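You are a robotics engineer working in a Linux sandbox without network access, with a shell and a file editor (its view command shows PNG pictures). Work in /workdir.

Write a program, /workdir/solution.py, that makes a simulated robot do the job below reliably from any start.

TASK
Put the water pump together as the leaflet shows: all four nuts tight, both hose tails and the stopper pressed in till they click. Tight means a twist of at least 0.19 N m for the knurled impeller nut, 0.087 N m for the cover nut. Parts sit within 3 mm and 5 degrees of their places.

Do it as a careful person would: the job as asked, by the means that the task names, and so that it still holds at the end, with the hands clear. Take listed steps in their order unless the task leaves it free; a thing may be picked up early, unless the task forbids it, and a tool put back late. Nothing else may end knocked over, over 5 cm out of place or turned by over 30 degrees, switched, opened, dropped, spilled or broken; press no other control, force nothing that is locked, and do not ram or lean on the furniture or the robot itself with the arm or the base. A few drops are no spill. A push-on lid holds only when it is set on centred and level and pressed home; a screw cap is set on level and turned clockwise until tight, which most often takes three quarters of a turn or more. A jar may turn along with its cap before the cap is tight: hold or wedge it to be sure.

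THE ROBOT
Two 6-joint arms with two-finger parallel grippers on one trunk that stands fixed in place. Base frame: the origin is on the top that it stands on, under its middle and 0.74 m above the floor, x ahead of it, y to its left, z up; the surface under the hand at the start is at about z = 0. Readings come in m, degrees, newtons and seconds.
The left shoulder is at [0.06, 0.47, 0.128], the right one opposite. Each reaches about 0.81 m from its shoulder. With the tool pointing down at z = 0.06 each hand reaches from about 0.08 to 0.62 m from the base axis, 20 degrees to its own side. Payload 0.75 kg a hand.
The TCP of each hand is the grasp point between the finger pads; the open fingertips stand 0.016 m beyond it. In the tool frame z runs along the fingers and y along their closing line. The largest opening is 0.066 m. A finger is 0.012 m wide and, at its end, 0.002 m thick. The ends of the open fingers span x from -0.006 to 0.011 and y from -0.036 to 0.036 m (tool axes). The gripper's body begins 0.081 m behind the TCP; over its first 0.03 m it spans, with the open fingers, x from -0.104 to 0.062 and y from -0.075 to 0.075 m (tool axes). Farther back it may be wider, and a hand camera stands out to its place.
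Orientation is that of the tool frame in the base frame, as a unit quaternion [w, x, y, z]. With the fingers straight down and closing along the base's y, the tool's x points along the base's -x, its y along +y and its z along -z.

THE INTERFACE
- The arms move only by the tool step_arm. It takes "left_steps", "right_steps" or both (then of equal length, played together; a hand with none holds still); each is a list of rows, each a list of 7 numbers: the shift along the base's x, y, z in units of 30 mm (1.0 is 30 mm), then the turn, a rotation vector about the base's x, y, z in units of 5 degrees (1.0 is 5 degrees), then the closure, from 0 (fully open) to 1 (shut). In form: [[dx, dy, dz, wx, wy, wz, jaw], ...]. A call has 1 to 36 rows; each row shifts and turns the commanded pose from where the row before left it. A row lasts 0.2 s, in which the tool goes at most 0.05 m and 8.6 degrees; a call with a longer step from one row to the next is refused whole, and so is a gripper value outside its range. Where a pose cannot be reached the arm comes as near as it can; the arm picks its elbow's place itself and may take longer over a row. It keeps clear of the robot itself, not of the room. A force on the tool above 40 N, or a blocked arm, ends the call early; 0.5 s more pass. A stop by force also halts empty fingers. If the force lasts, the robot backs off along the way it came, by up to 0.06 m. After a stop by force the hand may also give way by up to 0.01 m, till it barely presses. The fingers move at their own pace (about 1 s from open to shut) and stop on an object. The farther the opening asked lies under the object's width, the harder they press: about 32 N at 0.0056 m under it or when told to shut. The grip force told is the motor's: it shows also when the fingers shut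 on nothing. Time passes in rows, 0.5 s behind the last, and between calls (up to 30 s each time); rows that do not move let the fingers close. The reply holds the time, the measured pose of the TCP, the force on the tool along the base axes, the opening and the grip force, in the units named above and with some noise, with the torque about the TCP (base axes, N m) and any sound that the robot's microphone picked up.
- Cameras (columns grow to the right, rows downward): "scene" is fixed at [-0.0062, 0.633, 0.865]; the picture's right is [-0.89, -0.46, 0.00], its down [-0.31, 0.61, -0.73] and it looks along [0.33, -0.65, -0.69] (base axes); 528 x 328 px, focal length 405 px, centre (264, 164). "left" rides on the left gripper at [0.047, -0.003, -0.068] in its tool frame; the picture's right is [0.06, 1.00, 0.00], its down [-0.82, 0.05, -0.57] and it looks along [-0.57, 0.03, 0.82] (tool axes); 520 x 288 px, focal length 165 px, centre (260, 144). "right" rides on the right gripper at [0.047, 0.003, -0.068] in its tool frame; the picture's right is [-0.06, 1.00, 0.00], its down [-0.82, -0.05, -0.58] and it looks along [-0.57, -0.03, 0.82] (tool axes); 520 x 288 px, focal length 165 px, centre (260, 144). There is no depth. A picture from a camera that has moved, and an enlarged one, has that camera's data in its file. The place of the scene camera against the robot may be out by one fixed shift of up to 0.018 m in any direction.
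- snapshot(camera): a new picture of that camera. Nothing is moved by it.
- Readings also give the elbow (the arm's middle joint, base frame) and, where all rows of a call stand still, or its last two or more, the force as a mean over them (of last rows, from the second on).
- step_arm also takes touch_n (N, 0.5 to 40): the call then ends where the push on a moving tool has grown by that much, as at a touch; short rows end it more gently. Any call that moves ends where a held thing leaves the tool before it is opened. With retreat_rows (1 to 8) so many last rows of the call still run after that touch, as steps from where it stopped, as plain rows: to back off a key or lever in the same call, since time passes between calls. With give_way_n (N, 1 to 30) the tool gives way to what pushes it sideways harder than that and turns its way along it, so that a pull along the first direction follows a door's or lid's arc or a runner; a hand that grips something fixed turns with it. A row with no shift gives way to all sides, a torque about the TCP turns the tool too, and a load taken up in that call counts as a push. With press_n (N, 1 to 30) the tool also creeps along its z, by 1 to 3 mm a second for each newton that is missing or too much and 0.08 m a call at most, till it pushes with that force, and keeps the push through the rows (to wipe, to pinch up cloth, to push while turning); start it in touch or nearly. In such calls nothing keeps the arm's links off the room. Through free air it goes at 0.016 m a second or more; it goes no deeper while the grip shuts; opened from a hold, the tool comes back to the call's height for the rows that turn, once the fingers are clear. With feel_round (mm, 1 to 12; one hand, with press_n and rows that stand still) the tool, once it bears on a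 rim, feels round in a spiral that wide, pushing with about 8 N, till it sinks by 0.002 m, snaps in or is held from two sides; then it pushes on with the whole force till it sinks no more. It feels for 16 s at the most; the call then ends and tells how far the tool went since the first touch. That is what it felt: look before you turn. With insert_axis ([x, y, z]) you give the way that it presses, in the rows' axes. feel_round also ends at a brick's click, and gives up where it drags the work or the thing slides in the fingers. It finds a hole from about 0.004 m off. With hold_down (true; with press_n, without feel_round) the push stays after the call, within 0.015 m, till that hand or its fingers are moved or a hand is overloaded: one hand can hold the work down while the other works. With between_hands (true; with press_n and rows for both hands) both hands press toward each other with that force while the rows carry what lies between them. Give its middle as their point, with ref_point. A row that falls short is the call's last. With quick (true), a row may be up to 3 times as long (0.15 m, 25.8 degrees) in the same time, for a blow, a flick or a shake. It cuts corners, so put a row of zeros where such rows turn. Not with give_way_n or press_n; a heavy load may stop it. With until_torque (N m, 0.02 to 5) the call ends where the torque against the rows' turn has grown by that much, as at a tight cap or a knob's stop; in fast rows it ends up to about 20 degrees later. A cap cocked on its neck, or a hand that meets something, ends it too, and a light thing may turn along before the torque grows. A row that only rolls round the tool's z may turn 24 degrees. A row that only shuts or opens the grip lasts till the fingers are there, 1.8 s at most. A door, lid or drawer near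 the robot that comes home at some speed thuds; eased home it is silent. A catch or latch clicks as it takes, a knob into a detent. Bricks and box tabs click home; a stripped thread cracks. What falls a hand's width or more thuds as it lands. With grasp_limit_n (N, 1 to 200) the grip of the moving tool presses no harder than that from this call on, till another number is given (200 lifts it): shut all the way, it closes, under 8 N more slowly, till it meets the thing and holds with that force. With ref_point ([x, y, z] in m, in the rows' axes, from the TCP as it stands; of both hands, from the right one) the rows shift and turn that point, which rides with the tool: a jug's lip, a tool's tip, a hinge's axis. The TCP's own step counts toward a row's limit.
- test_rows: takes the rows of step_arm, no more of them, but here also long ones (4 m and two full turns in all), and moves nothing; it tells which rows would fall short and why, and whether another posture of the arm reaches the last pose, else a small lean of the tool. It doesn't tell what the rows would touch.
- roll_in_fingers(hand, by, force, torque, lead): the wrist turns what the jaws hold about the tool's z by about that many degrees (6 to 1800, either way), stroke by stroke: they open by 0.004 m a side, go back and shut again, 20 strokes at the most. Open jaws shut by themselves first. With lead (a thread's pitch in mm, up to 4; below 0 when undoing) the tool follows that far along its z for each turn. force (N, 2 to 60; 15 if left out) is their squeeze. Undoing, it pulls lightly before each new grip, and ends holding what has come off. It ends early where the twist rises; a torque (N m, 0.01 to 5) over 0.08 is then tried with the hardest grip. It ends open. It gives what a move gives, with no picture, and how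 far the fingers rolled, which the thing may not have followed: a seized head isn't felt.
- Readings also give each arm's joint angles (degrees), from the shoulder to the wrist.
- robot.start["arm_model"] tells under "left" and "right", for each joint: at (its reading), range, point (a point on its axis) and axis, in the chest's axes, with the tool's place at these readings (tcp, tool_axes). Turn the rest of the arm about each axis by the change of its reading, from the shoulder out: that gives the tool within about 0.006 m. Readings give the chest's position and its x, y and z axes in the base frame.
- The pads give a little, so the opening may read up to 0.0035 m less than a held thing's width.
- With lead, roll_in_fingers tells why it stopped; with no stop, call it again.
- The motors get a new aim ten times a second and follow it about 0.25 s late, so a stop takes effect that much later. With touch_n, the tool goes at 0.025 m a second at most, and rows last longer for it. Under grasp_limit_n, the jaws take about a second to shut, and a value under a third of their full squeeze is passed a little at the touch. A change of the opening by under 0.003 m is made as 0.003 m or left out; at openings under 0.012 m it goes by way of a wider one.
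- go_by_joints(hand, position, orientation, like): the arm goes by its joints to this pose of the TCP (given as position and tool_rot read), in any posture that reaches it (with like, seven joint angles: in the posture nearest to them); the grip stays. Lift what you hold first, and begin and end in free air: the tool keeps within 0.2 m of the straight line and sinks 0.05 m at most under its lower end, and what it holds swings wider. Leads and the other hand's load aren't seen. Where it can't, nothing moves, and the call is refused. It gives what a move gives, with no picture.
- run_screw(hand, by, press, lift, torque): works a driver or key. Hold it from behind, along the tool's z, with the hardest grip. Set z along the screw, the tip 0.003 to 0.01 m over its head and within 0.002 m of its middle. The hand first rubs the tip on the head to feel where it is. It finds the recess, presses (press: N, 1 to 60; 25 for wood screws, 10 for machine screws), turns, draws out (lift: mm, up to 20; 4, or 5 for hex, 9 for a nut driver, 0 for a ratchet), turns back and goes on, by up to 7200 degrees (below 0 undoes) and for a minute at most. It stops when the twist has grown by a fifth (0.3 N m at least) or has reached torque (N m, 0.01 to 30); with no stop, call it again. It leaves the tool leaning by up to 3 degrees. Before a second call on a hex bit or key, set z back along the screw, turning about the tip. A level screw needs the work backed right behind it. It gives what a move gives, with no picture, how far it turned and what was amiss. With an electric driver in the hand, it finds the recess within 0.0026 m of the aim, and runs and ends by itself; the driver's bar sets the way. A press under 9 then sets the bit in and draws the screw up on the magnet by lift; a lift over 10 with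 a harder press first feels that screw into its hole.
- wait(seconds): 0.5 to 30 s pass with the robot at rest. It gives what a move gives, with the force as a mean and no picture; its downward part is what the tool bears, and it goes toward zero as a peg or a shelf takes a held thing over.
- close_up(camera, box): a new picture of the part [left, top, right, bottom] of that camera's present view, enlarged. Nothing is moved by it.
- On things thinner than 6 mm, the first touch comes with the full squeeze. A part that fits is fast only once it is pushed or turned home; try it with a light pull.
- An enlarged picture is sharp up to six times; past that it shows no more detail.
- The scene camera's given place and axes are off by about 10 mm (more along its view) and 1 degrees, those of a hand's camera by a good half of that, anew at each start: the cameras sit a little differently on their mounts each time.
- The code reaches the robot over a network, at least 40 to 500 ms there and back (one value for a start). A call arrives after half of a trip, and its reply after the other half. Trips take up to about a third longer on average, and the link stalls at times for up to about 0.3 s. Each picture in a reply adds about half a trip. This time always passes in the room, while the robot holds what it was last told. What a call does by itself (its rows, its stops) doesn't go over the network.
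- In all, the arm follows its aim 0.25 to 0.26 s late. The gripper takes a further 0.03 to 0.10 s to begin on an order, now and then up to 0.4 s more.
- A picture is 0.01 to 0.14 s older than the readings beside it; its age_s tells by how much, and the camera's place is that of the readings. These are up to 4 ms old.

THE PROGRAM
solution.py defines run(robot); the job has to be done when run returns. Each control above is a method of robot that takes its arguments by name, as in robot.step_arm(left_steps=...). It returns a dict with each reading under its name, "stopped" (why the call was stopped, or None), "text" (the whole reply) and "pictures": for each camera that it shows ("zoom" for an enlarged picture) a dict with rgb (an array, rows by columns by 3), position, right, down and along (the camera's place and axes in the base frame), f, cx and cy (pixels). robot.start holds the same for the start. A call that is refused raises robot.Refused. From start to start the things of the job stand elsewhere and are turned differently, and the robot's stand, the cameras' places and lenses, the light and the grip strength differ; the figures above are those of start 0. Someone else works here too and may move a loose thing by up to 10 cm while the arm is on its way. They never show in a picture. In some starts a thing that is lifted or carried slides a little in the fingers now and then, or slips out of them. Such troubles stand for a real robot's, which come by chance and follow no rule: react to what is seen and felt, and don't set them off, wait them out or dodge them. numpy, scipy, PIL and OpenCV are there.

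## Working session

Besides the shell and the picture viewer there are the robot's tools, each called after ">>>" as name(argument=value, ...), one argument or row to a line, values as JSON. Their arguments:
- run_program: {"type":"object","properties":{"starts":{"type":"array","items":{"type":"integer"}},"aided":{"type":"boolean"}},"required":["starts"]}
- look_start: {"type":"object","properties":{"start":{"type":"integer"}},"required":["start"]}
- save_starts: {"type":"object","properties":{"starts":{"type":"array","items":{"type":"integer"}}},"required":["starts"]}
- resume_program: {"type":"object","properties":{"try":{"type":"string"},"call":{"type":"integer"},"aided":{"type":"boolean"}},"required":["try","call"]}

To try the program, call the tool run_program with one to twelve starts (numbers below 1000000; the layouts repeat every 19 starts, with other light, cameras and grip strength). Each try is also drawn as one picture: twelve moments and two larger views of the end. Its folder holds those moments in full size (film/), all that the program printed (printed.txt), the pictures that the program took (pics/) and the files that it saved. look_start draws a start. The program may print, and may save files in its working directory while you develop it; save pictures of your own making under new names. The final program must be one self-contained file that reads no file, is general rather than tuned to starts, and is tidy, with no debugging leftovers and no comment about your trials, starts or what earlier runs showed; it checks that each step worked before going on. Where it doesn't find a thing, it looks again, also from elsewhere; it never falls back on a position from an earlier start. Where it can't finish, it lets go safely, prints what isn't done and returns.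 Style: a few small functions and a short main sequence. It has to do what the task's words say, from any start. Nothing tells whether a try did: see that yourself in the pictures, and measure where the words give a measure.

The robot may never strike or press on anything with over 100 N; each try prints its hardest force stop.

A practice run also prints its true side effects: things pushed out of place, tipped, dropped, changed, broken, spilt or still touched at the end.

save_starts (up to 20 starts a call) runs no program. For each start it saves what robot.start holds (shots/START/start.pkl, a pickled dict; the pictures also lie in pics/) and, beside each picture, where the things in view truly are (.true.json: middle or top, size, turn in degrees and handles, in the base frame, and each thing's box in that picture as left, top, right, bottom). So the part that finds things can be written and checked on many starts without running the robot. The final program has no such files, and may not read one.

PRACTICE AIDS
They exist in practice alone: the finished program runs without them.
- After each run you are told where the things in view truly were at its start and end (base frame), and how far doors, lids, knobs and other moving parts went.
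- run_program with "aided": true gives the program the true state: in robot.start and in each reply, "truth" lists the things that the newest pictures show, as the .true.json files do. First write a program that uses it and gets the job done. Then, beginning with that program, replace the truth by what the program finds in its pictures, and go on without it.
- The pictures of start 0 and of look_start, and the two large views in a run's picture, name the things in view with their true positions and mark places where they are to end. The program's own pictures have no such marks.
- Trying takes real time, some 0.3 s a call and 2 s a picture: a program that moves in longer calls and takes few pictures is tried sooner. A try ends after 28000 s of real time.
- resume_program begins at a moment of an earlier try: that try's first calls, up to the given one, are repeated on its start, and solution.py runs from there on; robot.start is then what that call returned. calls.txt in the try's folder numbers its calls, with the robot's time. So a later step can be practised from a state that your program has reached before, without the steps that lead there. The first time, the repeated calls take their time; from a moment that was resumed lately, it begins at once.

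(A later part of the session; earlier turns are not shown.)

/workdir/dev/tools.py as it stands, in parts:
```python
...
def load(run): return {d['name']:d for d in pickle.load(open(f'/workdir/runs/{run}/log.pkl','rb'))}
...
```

```bash
cd /workdir && ls -la . src dev runs && cat src/a_geom.py
```

```text
.:
total 44
drwxr-xr-x  8 agent agent 4096 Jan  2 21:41 .
drwxr-xr-x 22 root  root  4096 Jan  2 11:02 ..
drwxr-xr-x  2 agent agent 4096 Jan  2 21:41 dev
drwxr-xr-x  2 agent agent 4096 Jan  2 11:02 pics
drwxr-xr-x 17 agent agent 4096 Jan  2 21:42 runs
drwxr-xr-x 21 agent agent 4096 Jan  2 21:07 shots
-rw-r--r--  1 agent agent 5174 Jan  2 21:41 solution.py
drwxr-xr-x  2 agent agent 4096 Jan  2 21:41 src
drwxr-xr-x  3 agent agent 4096 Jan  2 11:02 start0
-rw-r--r--  1 agent agent  610 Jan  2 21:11 tab.py

dev:
total 140
drwxr-xr-x 2 agent agent  4096 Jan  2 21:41 .
drwxr-xr-x 8 agent agent  4096 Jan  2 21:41 ..
-rw-r--r-- 1 agent agent 69259 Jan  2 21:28 armerr.pkl
-rw-r--r-- 1 agent agent  1933 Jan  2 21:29 armfit.py
-rw-r--r-- 1 agent agent   511 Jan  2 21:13 e1.py
-rw-r--r-- 1 agent agent   661 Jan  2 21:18 e2.py
-rw-r--r-- 1 agent agent  1649 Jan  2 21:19 e3.py
-rw-r--r-- 1 agent agent   888 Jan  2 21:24 e4.py
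-rw-r--r-- 1 agent agent   983 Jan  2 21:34 e5.py
-rw-r--r-- 1 agent agent   245 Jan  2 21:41 e6.py
-rw-r--r-- 1 agent agent  1282 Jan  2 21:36 meas_cover.py
-rw-r--r-- 1 agent agent   610 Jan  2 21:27 meas_motor.py
-rw-r--r-- 1 agent agent  2205 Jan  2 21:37 meas_parts.py
-rw-r--r-- 1 agent agent   658 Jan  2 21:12 mont.py
-rw-r--r-- 1 agent agent  3257 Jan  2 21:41 tools.py
-rw-r--r-- 1 agent agent  6882 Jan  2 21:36 vis0.py
-rw-r--r-- 1 agent agent  4929 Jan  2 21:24 xlib.py

runs:
total 68
drwxr-xr-x 17 agent agent 4096 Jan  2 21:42 .
drwxr-xr-x  8 agent agent 4096 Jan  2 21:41 ..
drwxr-xr-x  3 agent agent 4096 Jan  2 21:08 002_start1
drwxr-xr-x  4 agent agent 4096 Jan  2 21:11 003_start0
drwxr-xr-x  4 agent agent 4096 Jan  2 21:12 004_start0
drwxr-xr-x  4 agent agent 4096 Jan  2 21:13 005_start0
drwxr-xr-x  4 agent agent 4096 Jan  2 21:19 006_start0
drwxr-xr-x  4 agent agent 4096 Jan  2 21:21 007_start0
drwxr-xr-x  4 agent agent 4096 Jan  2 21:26 008_start0
drwxr-xr-x  4 agent agent 4096 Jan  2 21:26 008_start9
drwxr-xr-x  4 agent agent 4096 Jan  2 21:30 009_start0
drwxr-xr-x  4 agent agent 4096 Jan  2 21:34 010_start0
drwxr-xr-x  4 agent agent 4096 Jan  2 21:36 011_start0
drwxr-xr-x  4 agent agent 4096 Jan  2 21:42 012_start1
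drwxr-xr-x  4 agent agent 4096 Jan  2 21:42 012_start2
drwxr-xr-x  4 agent agent 4096 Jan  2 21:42 012_start3
drwxr-xr-x  4 agent agent 4096 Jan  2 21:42 012_start7

src:
total 28
drwxr-xr-x 2 agent agent 4096 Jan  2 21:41 .
drwxr-xr-x 8 agent agent 4096 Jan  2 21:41 ..
-rw-r--r-- 1 agent agent 4382 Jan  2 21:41 a_geom.py
-rw-r--r-- 1 agent agent 9678 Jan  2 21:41 b_fit.py
"""Assembles the water pump as its leaflet shows, with two soft arms and their hand cameras."""
from itertools import product

import cv2
import numpy as np
from numpy.linalg import inv, norm
from scipy.optimize import least_squares
from scipy.spatial.transform import Rotation

MM = 1e-3
UP = np.array([0.0, 0.0, 1.0])
RNG = np.random.default_rng(0)


class Failed(Exception):
    """A step did not work."""


# ---------------------------------------------------------------- poses

def pose(at=(0, 0, 0), turn=(0, 0, 0)):
    """4 x 4 pose(s) from a place and a rotation vector in degrees."""
    at, turn = np.broadcast_arrays(np.asarray(at, float), np.asarray(turn, float))
    T = np.zeros(at.shape[:-1] + (4, 4))
    T[..., :3, :3] = Rotation.from_rotvec(turn.reshape(-1, 3), degrees=True).as_matrix().reshape(at.shape + (3,))
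    T[..., :3, 3], T[..., 3, 3] = at, 1
    return T


def spin(degrees):
    return pose(turn=np.multiply.outer(degrees, UP))


def rise(height):
    return pose(np.multiply.outer(height, UP))


def carry(T, points):
    return np.asarray(points, float) @ np.swapaxes(T[..., :3, :3], -1, -2) + (T[:3, 3] if T.ndim == 2 else T[:, None, :3, 3])


def gap(A, B):
    """Shift (mm) and turn (degrees) that lead from pose A to pose B, along the base axes."""
    turn = Rotation.from_matrix(B[..., :3, :3] @ np.swapaxes(A[..., :3, :3], -1, -2)).as_rotvec(degrees=True)
    return np.concatenate([(B - A)[..., :3, 3] / MM, turn], -1)


def nudge(T, step):
    """The inverse of gap: T shifted, and turned about its own origin."""
    step = np.asarray(step, float)
    out = pose(turn=step[..., 3:]) @ T
    out[..., :3, 3] = T[..., :3, 3] + step[..., :3] * MM
    return out


def aligned(T, axis=UP):
    """T turned the shortest way, about its own origin, till its z lies along the axis."""
    normal = np.cross(T[:3, 2], axis)
    return nudge(T, np.r_[0, 0, 0, normal / (norm(normal) + 1e-12) * angle(T[:3, 2], axis)])


def angle(a, b):
    return np.degrees(np.arctan2(norm(np.cross(a, b), axis=-1), np.sum(a * np.asarray(b), -1)))


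def bearing(v):
    return np.degrees(np.arctan2(v[1], v[0]))


def ray(degrees):
    return np.stack([np.cos(np.radians(degrees)), np.sin(np.radians(degrees)), 0 * np.asarray(degrees)], -1)


# ---------------------------------------------------------------- arm kinematics

UPPER_ARM, FOREARM, HAND = 0.3059, 0.3000, 0.1997
WRIST_TO_TOOL = np.array([[0, 0, 1], [0, 1, 0], [-1, 0, 0.0]])
JOINT_LOW = np.array([-165, -85, 15, -165, 8, -170])
JOINT_HIGH = np.array([165, 78, 160, 165, 122, 170])


def forward(q):
    """Elbow, wrist and tool pose, from the shoulder, for rows of six joint angles."""
    q = np.atleast_2d(q)
    upper = Rotation.from_euler("ZY", q[:, :2], degrees=True)
    fore = Rotation.from_euler("ZY", np.c_[q[:, 0], q[:, 1] + q[:, 2] - 90], degrees=True)
    elbow = upper.apply([0, 0, UPPER_ARM])
    wrist = elbow + fore.apply([FOREARM, 0, 0])
    T = np.tile(np.eye(4), (len(q), 1, 1))
    T[:, :3, :3] = (fore * Rotation.from_euler("XYX", q[:, 3:], degrees=True)).as_matrix() @ WRIST_TO_TOOL
    T[:, :3, 3] = wrist + HAND * T[:, :3, 2]
    return elbow, wrist, T


def backward(T):
    """Joint angles, elbow up, for tool poses seen from the shoulder; out of reach gives a straight elbow."""
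    T = T.reshape(-1, 4, 4)
    wrist = T[:, :3, 3] - HAND * T[:, :3, 2]
    d = norm(wrist, axis=1)
    pan = np.arctan2(wrist[:, 1], wrist[:, 0])
    bend = np.arccos(np.clip((d * d - UPPER_ARM ** 2 - FOREARM ** 2) / (2 * UPPER_ARM * FOREARM), -1, 1))
    lift = np.arccos(wrist[:, 2] / d) - np.arctan2(FOREARM * np.sin(bend), UPPER_ARM + FOREARM * np.cos(bend))
    fore = Rotation.from_euler("ZY", np.c_[pan, lift + bend - np.pi / 2]).as_matrix()
    M = np.swapaxes(fore, 1, 2) @ T[:, :3, :3] @ WRIST_TO_TOOL.T
    return np.degrees(np.c_[pan, lift, bend, np.arctan2(M[:, 1, 0], -M[:, 2, 0]),
                            np.arccos(np.clip(M[:, 0, 0], -1, 1)), np.arctan2(M[:, 0, 1], M[:, 0, 2])])


def joint_room(q):
    """Degrees left to the nearest joint limit."""
    return np.minimum(q - JOINT_LOW, JOINT_HIGH - q).min(-1)


def leaning(heading, lean, roll=0):
    """Tool pointing down, its fingertips swung toward the heading, the camera on the near side if roll is 0."""
    return spin(heading) @ pose(turn=np.multiply.outer(180 - np.asarray(lean), [0, 1, 0])) @ spin(roll)
```

```bash
cd /workdir && cat src/b_fit.py && cat dev/tools.py
```

```text
# ---------------------------------------------------------------- shapes and their fit to pictures

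class Shape:
    """A solid made of turned bodies. A body is (x, y, sides, profile); sides is 0 for a round one.

    A profile runs from below outward, up and inward; each corner is (radius, height, paint of the face that
    follows, whether the corner shows as an edge). All in mm."""

    def __init__(self, *bodies, lines=()):
        faces, self.paint, edges = [], [], [self.line(*line) for line in lines]
        for x, y, sides, profile in bodies:
            corner = np.array([c[:2] for c in profile], float)
            out = np.diff(corner, axis=0)[:, ::-1] * [1, -1]
            out /= norm(out, axis=1, keepdims=True)
            for i, (r, z, paint, shows) in enumerate(profile):
                if i < len(out):
                    faces.append([x, y, r, z, *corner[i + 1], sides])
                    self.paint.append(paint)
                if shows:
                    edges.append(self.rim(np.array([x, y, z]), r, sides, out[max(i - 1, 0)], out[min(i, len(out) - 1)]))
                if sides and i < len(out) and out[i, 0] > 0.99:
                    edges += [self.line(p + z * UP, p + corner[i + 1, 1] * UP, ray(a - 30), ray(a + 30))
                              for a in range(30, 390, 60) for p in [[x, y, 0] + ray(a) * r * 1.1547]]
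        self.faces = np.array(faces, float).reshape(-1, 7) * MM
        self.fixed = np.concatenate(edges, 1)
        self.middle = (self.fixed[0].min(0) + self.fixed[0].max(0)) / 2
        self.radius = norm(self.fixed[0] - self.middle, axis=1).max()

    @staticmethod
    def line(a, b, left=(1, 0, 0), right=(-1, 0, 0)):
        """Samples of a straight edge: place, direction and the normals of the two faces that meet there."""
        a, b = np.array(a, float), np.array(b, float)
        places = np.linspace(a, b, int(norm(b - a) / 1.2) + 3)[1:-1] * MM
        return np.array(np.broadcast_arrays(places, (b - a) / norm(b - a), left, right))

    @staticmethod
    def rim(centre, r, sides, before, after):
        count = 6 * int(np.clip(r * 0.8, 3, 20))
        around = (np.arange(count) + 0.5) * 360 / count
        facing = np.round(around / 60) * 60 if sides else around
        places = centre + ray(around) * r / np.cos(np.radians(around - facing))[:, None]
        return np.array([places * MM, ray(facing + 90), *[ray(facing) * n[0] + UP * n[1] for n in (before, after)]])

    def edges(self, eye):
        """Samples of the sharp edges, and of the outlines of round walls as seen from the eye."""
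        f = self.faces
        x, y, r0, z0, r1, z1 = f[(f[:, 5] - f[:, 3] > 2.5 * MM) & (f[:, 6] == 0), :6].T[:, :, None, None]
        slope, along = (r1 - r0) / (z1 - z0), np.linspace(0.1, 0.9, 7)
        half = np.arccos(np.clip((r0 + slope * (eye[2] - z0)) / np.hypot(eye[0] - x, eye[1] - y), -1, 1))
        around = np.arctan2(eye[1] - y, eye[0] - x) + half * np.array([[1], [-1]]) + 0 * along
        c, s, r = np.cos(around), np.sin(around), r0 + along * (r1 - r0)
        rows = [(x + r * c, y + r * s, z0 + along * (z1 - z0)), (slope * c, slope * s, 1), (c, s, -slope), (c, s, -slope)]
        outline = np.array([np.stack(np.broadcast_arrays(*row), -1).reshape(-1, 3) for row in rows])
        return np.concatenate([self.fixed, outline], 1)

    def cast(self, origin, way):
        """For each ray, where (in units of its way) it first meets the solid, and on which face."""
        if not len(self.faces):
            return np.full(len(way), np.inf), np.zeros(len(way), int)
        x, y, r0, z0, r1, z1 = self.faces.T[:6, :, None]
        ox, oy, oz = np.broadcast_to(origin, way.shape).T
        ox, oy, (dx, dy, dz), flat = ox - x, oy - y, way.T, z0 == z1
        with np.errstate(all="ignore"):
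            slope = np.where(flat, 0, (r1 - r0) / (z1 - z0))
            r = r0 + slope * (oz - z0)
            a, b = dx * dx + dy * dy - (slope * dz) ** 2, ox * dx + oy * dy - slope * dz * r
            root = np.sqrt(b * b - a * (ox * ox + oy * oy - r * r))
            t = (z0 - oz) / dz
            r = np.hypot(ox + t * dx, oy + t * dy)
            first = np.where(flat & (t > 0) & ((r - r0) * (r - r1) <= 0), t, np.inf)
            for t in ((-b - root) / a, (-b + root) / a):
                z = oz + t * dz
                first = np.where(~flat & (t > 0) & ((z - z0) * (z - z1) <= 0) & (t < first), t, first)
        return first.min(0), first.argmin(0)


class View:
    """A picture with the pose of its camera. Screens are (shape, pose) of things that may hide others."""

    def __init__(self, picture, T, fingers=()):
        self.rgb, self.f, self.T = picture["rgb"], picture["f"], T
        self.centre = np.array([picture["cx"], picture["cy"]]) - 0.5
        self.size = np.array(self.rgb.shape[1::-1])
        self.tone = cv2.GaussianBlur(np.sqrt(self.rgb.astype(np.float32)) * 16, (0, 0), 0.8)
        self.fingers, self.screens = fingers, []

    def pixels(self, points):
        seen = carry(inv(self.T), points)
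        return self.f * seen[..., :2] / np.maximum(seen[..., 2:], 1e-3) + self.centre

    def rays(self, pixels):
        return np.concatenate([(pixels - self.centre) / self.f, np.ones_like(pixels[..., :1])], -1) @ self.T[:3, :3].T

    def on_plane(self, pixels, height):
        way = self.rays(np.asarray(pixels, float))
        return self.T[:3, 3] + way * (height - self.T[2, 3]) / np.minimum(way[..., 2:], -1e-3)

    def shows(self, points):
        """Which points lie in the picture and behind neither a finger nor a screen."""
        px, eye = self.pixels(points), self.T[:3, 3]
        clear = np.all((px > 3) & (px < self.size - 4), 1)
        for planes in self.fingers:
            start, end = planes[:, :3] @ eye + planes[:, 3], points @ planes[:, :3].T + planes[:, 3]
            t = start / (start - end + 1e-12)
            clear &= np.where(end < start, t, 0).max(1) >= np.where(end >= start, t, 1).min(1).clip(max=1)
        for shape, T in self.screens:
            local = carry(inv(T), points)
            clear &= shape.cast(local, carry(inv(T), eye) - local)[0] > 1
        return clear

    def match(self, shape, T, reach):
        """Looks for the shape's visible edges near where pose T puts them.

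        Gives the model points, the pixels found, the edges' normals in the picture and weights from 0 to 1."""
        eye = carry(inv(T), self.T[:3, 3])
        place, way, left, right = shape.edges(eye)
        sight = (eye - place) / norm(eye - place, axis=1, keepdims=True)
        keep = np.flatnonzero(np.maximum((left * sight).sum(1), (right * sight).sum(1)) > -0.01)
        lifted = (place + (left + right) * 0.15 * MM)[keep]
        keep = keep[(shape.cast(lifted, eye - lifted)[0] > 1) & self.shows(carry(T, lifted))]
        if not len(keep):
            return np.zeros((0, 3)), np.zeros((0, 2)), np.zeros((0, 2)), np.zeros(0)
        px = self.pixels(carry(T, place[keep]))
        along = self.pixels(carry(T, place[keep] + way[keep] * 1e-4)) - px
        along /= norm(along, axis=1, keepdims=True) + 1e-12
        across, steps = along[:, ::-1] * [-1, 1], np.arange(-reach - 2.0, reach + 3)
        line = px[:, None] + across[:, None] * steps[:, None]
        profile = sum(cv2.remap(self.tone, (line + side * along[:, None]).astype(np.float32), None, cv2.INTER_LINEAR,
                                borderMode=cv2.BORDER_REPLICATE) for side in (-1.5, 0, 1.5)) / 3
        slope = norm(profile[:, 2:] - profile[:, :-2], axis=2) / 2
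        mid = slope[:, 1:-1]
        peak = (mid >= slope[:, :-2]) & (mid >= slope[:, 2:])
        j = (peak * (np.minimum(mid, 12) + 0.1 * mid) * np.exp(-(steps[2:-2] / reach) ** 2)).argmax(1)
        i = np.arange(len(j))
        a, b, c = slope[i, j], slope[i, j + 1], slope[i, j + 2]
        offset = steps[j + 2] + np.clip(0.5 * (a - c) / np.minimum(a - 2 * b + c, -1e-6), -0.5, 0.5)
        return place[keep], px + across * offset[:, None], across, np.clip((b - 1.5) / 5, 0, 1) * peak[i, j]


def fit(views, shape, T, spread, reaches=(14, 9, 6, 4, 3), prior=None):
    """Moves pose T till the shape's edges lie on those in the pictures; spread (mm, degrees) is its doubt.

    Gives the pose and the share of the visible edges that were found."""
    prior, stiff = T if prior is None else prior, np.diag(np.asarray(spread, float) ** -2)
    for reach in reaches:
        found = [view.match(shape, T, reach) for view in views]
        for _ in range(2):
            H, g, hits = stiff.copy(), stiff @ gap(T, prior), []
            for view, (place, px, across, weight) in zip(views, found):
                world = carry(T, place)
                seen = carry(inv(view.T), world)
                miss = ((px - view.f * seen[:, :2] / seen[:, 2:] - view.centre) * across).sum(1)
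                pull = np.c_[across, -(across * seen[:, :2]).sum(1) / seen[:, 2]] * view.f / seen[:, 2:] @ view.T[:3, :3].T
                J = np.c_[pull * MM, np.radians(np.cross(world - T[:3, 3], pull))]
                w = weight / (1 + (3.5 * miss / reach) ** 2) ** 1.5 / (reach / 2) ** 2
                H, g = H + J.T @ (J * w[:, None]), g + J.T @ (w * miss)
                hits.append(weight * np.exp(-(miss / 1.2) ** 2))
            T = nudge(T, np.linalg.solve(H, g))
    hits = np.concatenate(hits)
    return T, hits.sum() / max(len(hits), 20)


def best_fit(views, shape, T, spread, tries=8, **how):
    """The best of several fits that begin round pose T."""
    starts = [T] + [nudge(T, RNG.normal(size=6) * spread * 0.7) for _ in range(tries - 1)]
    return max((fit(views, shape, start, spread, prior=T, **how) for start in starts), key=lambda f: f[1])

import pickle, inspect, time, glob, json, os, sys
np.set_printoptions(precision=2,suppress=True,linewidth=170)
def campose(p):
    T=pose(p['position']); T[:3,:3]=Rotation.from_matrix(np.c_[p['right'],p['down'],p['along']]).as_matrix(); return T
def load(run): return {d['name']:d for d in pickle.load(open(f'/workdir/runs/{run}/log.pkl','rb'))}
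def pic(d): return list(d['pictures'].values())[0]
def draw(v,items,sc=1,col=(255,0,255)):
    im=cv2.resize(v.rgb,None,fx=sc,fy=sc,interpolation=cv2.INTER_CUBIC)
    for sh,T in items:
        for u in (v.pixels(carry(T,v.match(sh,T,3)[0]))+.5)*sc-.5:
            cv2.circle(im,tuple(np.round(u*4).astype(int).tolist()),3,col,-1,cv2.LINE_AA,2)
    return im
def sheet(ims,cols,path='/tmp/v.png',sc=1):
    ims=[cv2.resize(i,None,fx=sc,fy=sc,interpolation=cv2.INTER_AREA) for i in ims]
    h=max(i.shape[0] for i in ims); w=max(i.shape[1] for i in ims); W=np.zeros((h*((len(ims)+cols-1)//cols),w*cols,3),np.uint8)
    for k,i in enumerate(ims): W[k//cols*h:k//cols*h+i.shape[0],k%cols*w:k%cols*w+i.shape[1]]=i
    cv2.imwrite(path,W[...,::-1])
def label(im,t):
    im=im.copy(); cv2.putText(im,t,(3,12),cv2.FONT_HERSHEY_SIMPLEX,0.42,(0,0,0),3); cv2.putText(im,t,(3,12),cv2.FONT_HERSHEY_SIMPLEX,0.42,(255,255,0),1); return im
def rp(par): return {k:round(float(v),3) for k,v in par.items()}
def bundle(par,groups,free,reaches=(8,6,4,3,3),sig=3.0):
    """groups: [views, makers(par)->Shape per view, T, spread]; fits shape parameters and group poses"""
    par=dict(par); pri=[g[2] for g in groups]
    for reach in reaches:
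        obs=[]
        for g in groups:
            o=[]
            for v,mk in zip(g[0],g[1]):
                sh=mk(par); T=g[2]; pl,px,ac,w=v.match(sh,T,reach); eye=carry(inv(T),v.T[:3,3]); allp=sh.edges(eye)[0]
                if not len(pl): continue
                idx=np.array([np.argmin(((allp-p)**2).sum(1)) for p in pl])
                K=[]
                for k in free:
                    e=mk({**par,k:par[k]+1e-3}).edges(eye)[0]
                    if len(e)!=len(allp): e=2*allp-mk({**par,k:par[k]-1e-3}).edges(eye)[0]
                    K.append(((v.pixels(carry(T,e[idx]))-v.pixels(carry(T,pl)))*ac).sum(1)/1e-3)
                J=np.stack([((v.pixels(carry(nudge(T,s*1e-2),pl))-v.pixels(carry(T,pl)))*ac).sum(1)/1e-2 for s in np.eye(6)],1)
                r=((px-v.pixels(carry(T,pl)))*ac).sum(1); o.append((np.array(K).T.reshape(len(r),-1),J,r,w/(1+(3*r/reach)**2)))
            obs.append([np.concatenate(z) for z in zip(*o)])
        n=len(free); N=n+6*len(groups); H=np.zeros((N,N)); b=np.zeros(N); H[:n,:n]=np.eye(n)/sig**2
        for i,(K,J,r,w) in enumerate(obs):
            ix=np.r_[np.arange(n),n+6*i+np.arange(6)]; A=np.c_[K,J]; H[np.ix_(ix,ix)]+=A.T@(A*w[:,None]); b[ix]+=A.T@(w*r)
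            S=np.asarray(groups[i][3],float)**-2; H[ix[n:],ix[n:]]+=S; b[ix[n:]]+=S*gap(groups[i][2],pri[i])
        x=np.linalg.solve(H,b)
        for k,dx in zip(free,x): par[k]+=dx
        for i,g in enumerate(groups): g[2]=nudge(g[2],x[n+6*i:n+6*i+6])
    return par,[float(np.sqrt((o[3]*o[2]**2).sum()/o[3].sum())) for o in obs]
def toolpose(r,h):
    T=pose(r[h+'_position']); T[:3,:3]=Rotation.from_quat(r[h+'_tool_rot'],scalar_first=True).as_matrix(); return T
```

```bash
cd /workdir && cat dev/xlib.py && cat dev/e6.py && cat dev/mont.py
```

```text
import numpy as np, pickle, time
from PIL import Image
from scipy.spatial.transform import Rotation as Rot
DOWN = np.array([[-1,0,0],[0,1,0],[0,0,-1.]])
def qR(q): return Rot.from_quat([q[1],q[2],q[3],q[0]]).as_matrix()
def rv(v): return Rot.from_rotvec(np.radians(v)).as_matrix()
class X:
    def __init__(s, robot):
        s.r=robot; s.last=robot.start
        s.cmd={h:[np.array(robot.start[h+'_position'],float), qR(robot.start[h+'_tool_rot']), 0.0] for h in('left','right')}
        s.n=0; s.log=[]
    def rows(s,h,p=None,R=None,jaw=None,step=0.04,ang=8,n=None,hold=0):
        p0,R0,j0=s.cmd[h]
        p=p0 if p is None else np.array(p,float); R=R0 if R is None else R; jaw=j0 if jaw is None else jaw
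        w=np.degrees(Rot.from_matrix(R@R0.T).as_rotvec())
        n=n or max(1,int(np.ceil(max(np.linalg.norm(p-p0)/step,np.linalg.norm(w)/ang))))
        s.cmd[h]=[p,R,jaw]
        return [[*((p-p0)/n/0.03),*(w/n/5),jaw]]*n+[[0,0,0,0,0,0,jaw]]*hold
    def go(s,h,p=None,R=None,jaw=None,step=0.04,ang=8,n=None,hold=0,**k):
        rows=[[float(v) for v in r] for r in s.rows(h,p,R,jaw,step,ang,n,hold)]
        for i in range(0,len(rows),36):
            s.last=s.r.step_arm(**{h+'_steps':rows[i:i+36]},**k)
            if s.last['stopped']: print('STOP',s.last['stopped']); break
        return s.last
    def pose(s,h): return np.array(s.last[h+'_position']), qR(s.last[h+'_tool_rot'])
    def show(s,h,tag=''):
        p,R=s.pose(h); c=s.cmd[h]
        print(tag,'t',s.last['t'],'p',p,'dp',np.round((p-c[0])*1e3,1),'dR',np.round(np.degrees(Rot.from_matrix(R@c[1].T).as_rotvec()),2),'F',s.last[h+'_force'],'w',s.last[h+'_width'],s.last[h+'_grip_force'])
    def keep(s,r,name):
        d={k:v for k,v in r.items()}; d['name']=name; d['cmd']={h:list(v) for h,v in s.cmd.items()}; d['last']={k:v for k,v in s.last.items() if k!='pictures'}
        s.log.append(d)
    def snap(s,cam,name):
        r=s.r.snapshot(camera=cam); p=r['pictures'][cam]; Image.fromarray(p['rgb']).save(name+'.png'); s.keep(r,name); return p
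    def cu(s,cam,box,name):
        r=s.r.close_up(camera=cam,box=[int(b) for b in box]); p=r['pictures']['zoom']; Image.fromarray(p['rgb']).save(name+'.png'); s.keep(r,name); return p
    def save(s): pickle.dump(s.log,open('log.pkl','wb'))
def proj(p,P):
    d=np.asarray(P,float)-p['position']; z=d@p['along']
    return np.stack([p['cx']+p['f']*(d@p['right'])/z,p['cy']+p['f']*(d@p['down'])/z],-1)
L1,L2,L3=0.3059,0.300,0.1997
SH={'left':np.array([0.06,0.47,0.128]),'right':np.array([0.06,-0.47,0.128])}
def ik(h,p,R):
    """joint readings (deg) q1,q2,q4,q5,q6,q7"""
    w=np.asarray(p)-L3*R[:,2]-SH[h]; a=np.arctan2(w[1],w[0]); r=np.hypot(w[0],w[1]); d=np.linalg.norm(w)
    if d>L1+L2: return None
    lift=np.arctan2(r,w[2])-np.arccos((L1**2+d*d-L2**2)/(2*L1*d)); bend=np.pi-np.arccos((L1**2+L2**2-d*d)/(2*L1*L2))
    F=Rot.from_euler('ZY',[a,lift+bend-np.pi/2]).as_matrix()
    M=F.T@R@np.array([[0,0,-1],[0,1,0],[1,0,0.]])
    e=Rot.from_matrix(M).as_euler('XYX',degrees=True)
    s=-1 if h=='left' else 1
    return np.array([s*np.degrees(a),np.degrees(lift)-11.3,np.degrees(bend)+11.3,s*e[0],e[1],s*e[2]]),d
def tool(az,tilt,roll=0):
    """fingers lean 'tilt' toward azimuth az; roll 0: camera on the back/lower side"""
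    return rv([0,0,az])@rv([0,-tilt,0])@DOWN@rv([0,0,roll])
CAM=np.array([0.047,0,-0.068])
def aim(P,az,elev_tilt,dist,off=15,roll=0):
    """tool pose whose camera sees P 'off' degrees from the tool z, tool tilted by elev_tilt"""
    R=tool(az,elev_tilt,roll); d=R@np.array([-np.sin(np.radians(off)),0,np.cos(np.radians(off))])
    return np.asarray(P)-dist*d-R@CAM,R
def azof(h,P): return np.degrees(np.arctan2(P[1]-SH[h][1],P[0]-SH[h][0]))
def zoomon(x,h,name,P,tag,margin=1.25,minh=48):
    r=x.r.snapshot(camera=h); p=r['pictures'][h]
    ts=[t for t in r['truth'] if t['name']==name]
    ts.sort(key=lambda t:np.linalg.norm(np.array(t['centre'])-P))
    b=ts[0].get('box') if ts else None
    if isinstance(b,dict): b=b.get(h)
    if b is None:
        u=proj(p,P); b=[u[0]-30,u[1]-30,u[0]+30,u[1]+30]; print('nobox',name,ts[:1])
    c=np.array([b[0]+b[2],b[1]+b[3]])/2; s=max(minh,(b[3]-b[1])*margin,(b[2]-b[0])*margin/1.8)/2
    c=np.clip(c,[s*1.8,s],[520-s*1.8,288-s])
    return x.cu(h,np.clip([c[0]-s*1.8,c[1]-s,c[0]+s*1.8,c[1]+s],0,[520,288,520,288]),tag)
def cuat(x,h,P,rad,tag):
    p0,R=x.pose(h); sg=1 if h=='right' else -1
    al=np.array([-0.57,-0.03*sg,0.82]); ri=np.array([-0.06*sg,1,0]); al/=np.linalg.norm(al); ri-=al*(ri@al); ri/=np.linalg.norm(ri)
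    p=dict(position=p0+R@(CAM+[0,0.003*sg,0]),right=R@ri,along=R@al,down=R@np.cross(al,ri),f=164.6,cx=260,cy=144)
    c=proj(p,P); s=min(144,max(24,164.6*rad/((P-p['position'])@p['along'])))
    c=np.clip(c,[s*1.8,s],[520-s*1.8,288-s])
    return x.cu(h,np.clip([c[0]-s*1.8,c[1]-s,c[0]+s*1.8,c[1]+s],0,[520,288,520,288]),tag)
def truth(r,name): return [t for t in r['truth'] if t['name']==name]
def run(robot):
    x=X(robot)
    for h,s in(('right',-1),('left',1)):
        x.go(h,[0.36,0.47*s,0.2],tool(35*s,0))
        for j in [0,0.35,0.7]:
            x.go(h,jaw=j,hold=4); x.cu(h,[150,70,370,200],f'{h}{int(j*100):02d}')
    x.save()
import sys
from PIL import Image, ImageDraw
import os
# usage: mont.py cols scale files...
cols=int(sys.argv[1]); sc=float(sys.argv[2]); fs=sys.argv[3:]
ims=[]
for f in fs:
    rot=f.endswith('@'); f=f.rstrip('@')
    im=Image.open(f).convert('RGB')
    if rot: im=im.rotate(180)
    im=im.resize((int(im.width*sc),int(im.height*sc)),Image.LANCZOS); ImageDraw.Draw(im).text((3,2),os.path.basename(f)[:-4],fill=(255,255,0)); ims.append(im)
w=max(i.width for i in ims)+2; h=max(i.height for i in ims)+2
W=Image.new('RGB',(w*cols,h*((len(ims)+cols-1)//cols)))
for i,im in enumerate(ims): W.paste(im,((i%cols)*w,(i//cols)*h))
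W.save('/tmp/v.png'); print(W.size)
```

```bash
cd /workdir && python dev/mont.py 3 0.8 runs/012_start1/right*.png runs/012_start2/left*.png runs/012_start7/right*.png; cat dev/meas_parts.py dev/meas_cover.py dev/meas_motor.py; python - <<'E'
import pickle
L=pickle.load(open('/workdir/runs/012_start1/log.pkl','rb'))
d=L[0]; print(d.keys()); print(d['text']); print({k:(v if k!='rgb' else v.shape) for k,v in list(d['pictures'].values())[0].items()}); print(d['last']['text'])
E
```

```text
(1254, 696)
exec(open('/workdir/dev/vis0.py').read())
L=load('007_start0')
def ring(R=15,h1=5,r=13.5,H=9,b=5.4): return Shape((0,0,[(b,0),(R,0),(R,h1),(r,h1,0),(r,H),(b,H),(b,0,0)]))
def seal(R=12,h1=4,h2=11,H=14,b=5.2,r=12): return Shape((0,0,[(b,0),(R,0),(R,h1),(10,h1,0),(10,h2,0),(r,h2),(r,H),(b,H),(b,0,0)]))
def imp(R=28,h1=8,r=10,H=14,b=5.2): return Shape((0,0,[(b,0),(R,0,0),(R,h1,0),(r,h1),(r,H),(b,H),(b,0,0)]))
def knurl(R=12.8,H=11,b=4): return Shape((0,0,[(b,0),(R,0),(R,H),(b,H),(b,0,0)]))
def stop(r=4,h=16,R=7,H=30,c=3): return Shape((0,0,[(0,0),(c,0),(r,1.5,0),(r,h,0),(R,h),(R,H),(0,H)]))
def tail(c=7.5,r=9,h=15,h2=23,s=7,a=8,b=6.5,z1=32,z2=41,H=50,b2=6.5,a2=8): return Shape((0,0,[(5,0),(c,0),(r,2,0),(r,h,0),(12.3,h,0),(12.3,h2,0),(s,h2,0),(s,z1,0),(a,z1),(b,z2,0),(a2,z2),(b2,H),(5,H)]))
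def gask(R=58,r=35,hr=3.5,hR=49): return Shape((0,0,[(r,0),(R,0),(R,3),(r,3),(r,0,0)],100),*[(hR*np.cos(np.radians(a)),hR*np.sin(np.radians(a)),[(hr+.1,3.01,0),(hr,3.01)],16) for a in(0,120,240)])
import inspect
def lying(c,yaw,H): 
    R=turn([0,0,yaw])@turn([0,90,0]); return pose(np.array(c)-R[:,2]*H/2,R)
jobs=[(ring,'ceramic_seal_ring',[pose([0.312,0.094,0.012])],['h1','r','b']),(seal,'sprung_shaft_seal',[pose([0.438,0.002,0.012])],['h1','h2','b','r']),
(knurl,'knurled_impeller_nut',[pose([0.48,-0.179,0.012])],['b']),(gask,'pump_gasket',[pose([0.4,0.095,0.024])],['r','hr','hR']),
(imp,'brass_impeller',[pose([0.202,0.141,0.012])],['h1','b']),
(stop,'priming_stopper',[lying([0.203,-0.145,0.019],y,0.03) for y in range(0,360,15)],['r','h','c']),
(tail,'black_hose_tail',[lying([0.17,-0.347,0.014],y,0.05) for y in range(0,360,15)],['c','r','h','s','a','b','z1','z2','b2','a2'])]
ims=[]
for mk,name,Ws,free in jobs:
    par={k:p.default for k,p in inspect.signature(mk).parameters.items()}
    vs=[view(d) for k,d in L.items() if k.startswith(name)]
    res=[max([multi(v,mk(),inv(v.T)@W,40 if len(Ws)==1 else 6,(5,5,4,2,2,2),reaches=(24,16,12,8,5,3,3)) for W in Ws],key=lambda r:r[1]) for v in vs]
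    par,Ts=bundle(mk,par,vs,[r[0] for r in res],free); print(name,np.round([r[1] for r in res],2),rp(par))
    ims+=[draw(v,[(mk(**par),T)]) for v,T in zip(vs,Ts)]
sheet([i[:,90:430] for i in ims],4)
exec(open('/workdir/dev/vis0.py').read())
def cover(R=58,th=6,D=34,dh=50,H=68,H2=68,H3=68,sy=17,sy2=17,sx=0,px=21,ro=13,ri=9,po=7,pi=4,hr=3.5,hR=49):
    B=[(0,0,[(0,0),(R,0),(R,th),(D,th),(D,dh),(0,dh)],100)]
    for x,y,o,i,h in[(sx,sy,ro,ri,H),(sx,-sy2,ro,ri,H2),(px,0,po,pi,H3)]: B.append((x,y,[(o,dh),(o,h),(i,h),(i,dh+2,0)],40))
    for a in(0,120,240): B.append((hR*np.cos(np.radians(a)),hR*np.sin(np.radians(a)),[(hr+.1,th+.01,0),(hr,th+.01)],16))
    return Shape(*B)
if __name__=='__main__':
    L=load('011_start0'); ks=[k for k in L if k[0] in 'cd']; vs=[view(L[k]) for k in ks]
    W=pose([0.364,-0.424,0.012],turn([0,0,-46+90]))
    res=[multi(v,cover(),inv(v.T)@W,20) for v in vs[::2]]; print(np.round([r[1] for r in res],2))
    par=dict(th=6,D=34,dh=50,H=68,H2=68,H3=68,sy=17,sy2=17,sx=0,px=21,ro=13,ri=9,po=7,pi=4,hr=3.5,hR=49); Ts=[r[0] for r in res]
    for it in range(3):
        par,Ts=bundle(cover,par,vs[::2],Ts,list(par)); print(rp(par))
        res=[multi(v,cover(**par),T,10,(2,2,2,2,2,2)) for v,T in zip(vs[::2],Ts)]; Ts=[r[0] for r in res]; print(np.round([r[1] for r in res],2))
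    Ts=[T for T in Ts for _ in 'ab']
    par,Ts=bundle(cover,par,vs,Ts,list(par)); print(rp(par))
    sheet([draw(vs[i],[(cover(**par),Ts[i])]) for i in [0,2,4,7,9,10]],3)
exec(open('/workdir/dev/vis0.py').read())
def motor(R=58,th=12,sr=48,sh=28,sd=3,a1=0,a2=120,a3=240,H=46,h1=34,r1=5,r2=4,st=2,tt=3):
    B=[(0,0,[(0,-th),(R,-th),(R,0),(0,0)],120),(0,0,[(r1,0,0),(r1,h1),(r2,h1,0),(r2,H-1,0),(tt,H),(0,H)],20)]
    for a in(a1,a2,a3): B.append((sr*np.cos(np.radians(a)),sr*np.sin(np.radians(a)),[(sd,0,0),(sd,sh-1,0),(st,sh),(0,sh)],16))
    return Shape(*B)
if __name__=='__main__':
    L=load('008_start0'); ims=[]
    for k in ['m00','m04','m05','m06','m07','m08']:
        v=view(L[k]); T=inv(v.T)@pose([0.33,-0.15,0.138]); ims.append(draw(v,[(motor(),T)]))
    sheet(ims,3)
dict_keys(['stopped', 'text', '2.22 times; it has an f, cx and cy of its own', 'pictures', 'name', 'cmd', 'last'])
2.22 times; it has an f, cx and cy of its own
{'position': array([ 0.3252, -0.4414,  0.274 ]), 'right': array([6.212e-01, 7.836e-01, 2.000e-04]), 'down': array([ 0.637 , -0.5052,  0.5822]), 'along': array([ 0.4563, -0.3616, -0.8131]), 'f': 364.6, 'cx': 260.0, 'cy': 163.9, 'age_s': 0.045, 'rgb': (288, 520, 3)}
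t: 3.2
left_position: [0.2694, 0.2305, 0.33]
left_tool_rot: [-0.003, 0.001, 1.0, 0.004]
left_force: [1.0, -0.7, 2.1]
left_mean force: [0.81, -2.06, 2.45]
left_torque: [0.21, 0.13, 0.03]
left_width: 0.0659
left_grip_force: 0.0
left_joint angles: [48.8, -4.4, 0.0, 75.3, 0.0, 109.7, 48.7]
left_elbow: [0.084, 0.442, 0.432]
right_position: [0.3616, -0.4696, 0.205]
right_tool_rot: [0.004, 0.301, 0.953, -0.001]
right_force: [1.2, -0.8, 4.6]
right_mean force: [0.99, -0.62, 4.62]
right_torque: [0.0, 0.2, 0.02]
right_width: 0.0659
right_grip_force: 0.0
right_joint angles: [0.2, -10.9, 0.0, 106.4, -0.2, 84.1, 35.3]
right_elbow: [0.062, -0.4702, 0.4341]
right joints allow a turn about the tool's z of: [140.0, -210.0]
chest position: [-0.0001, 0.0, 0.1281]
chest axes: [[1.0, 0.0, 0.0], [0.0, 1.0, 0.0], [0.0, 0.0, 1.0]]
```

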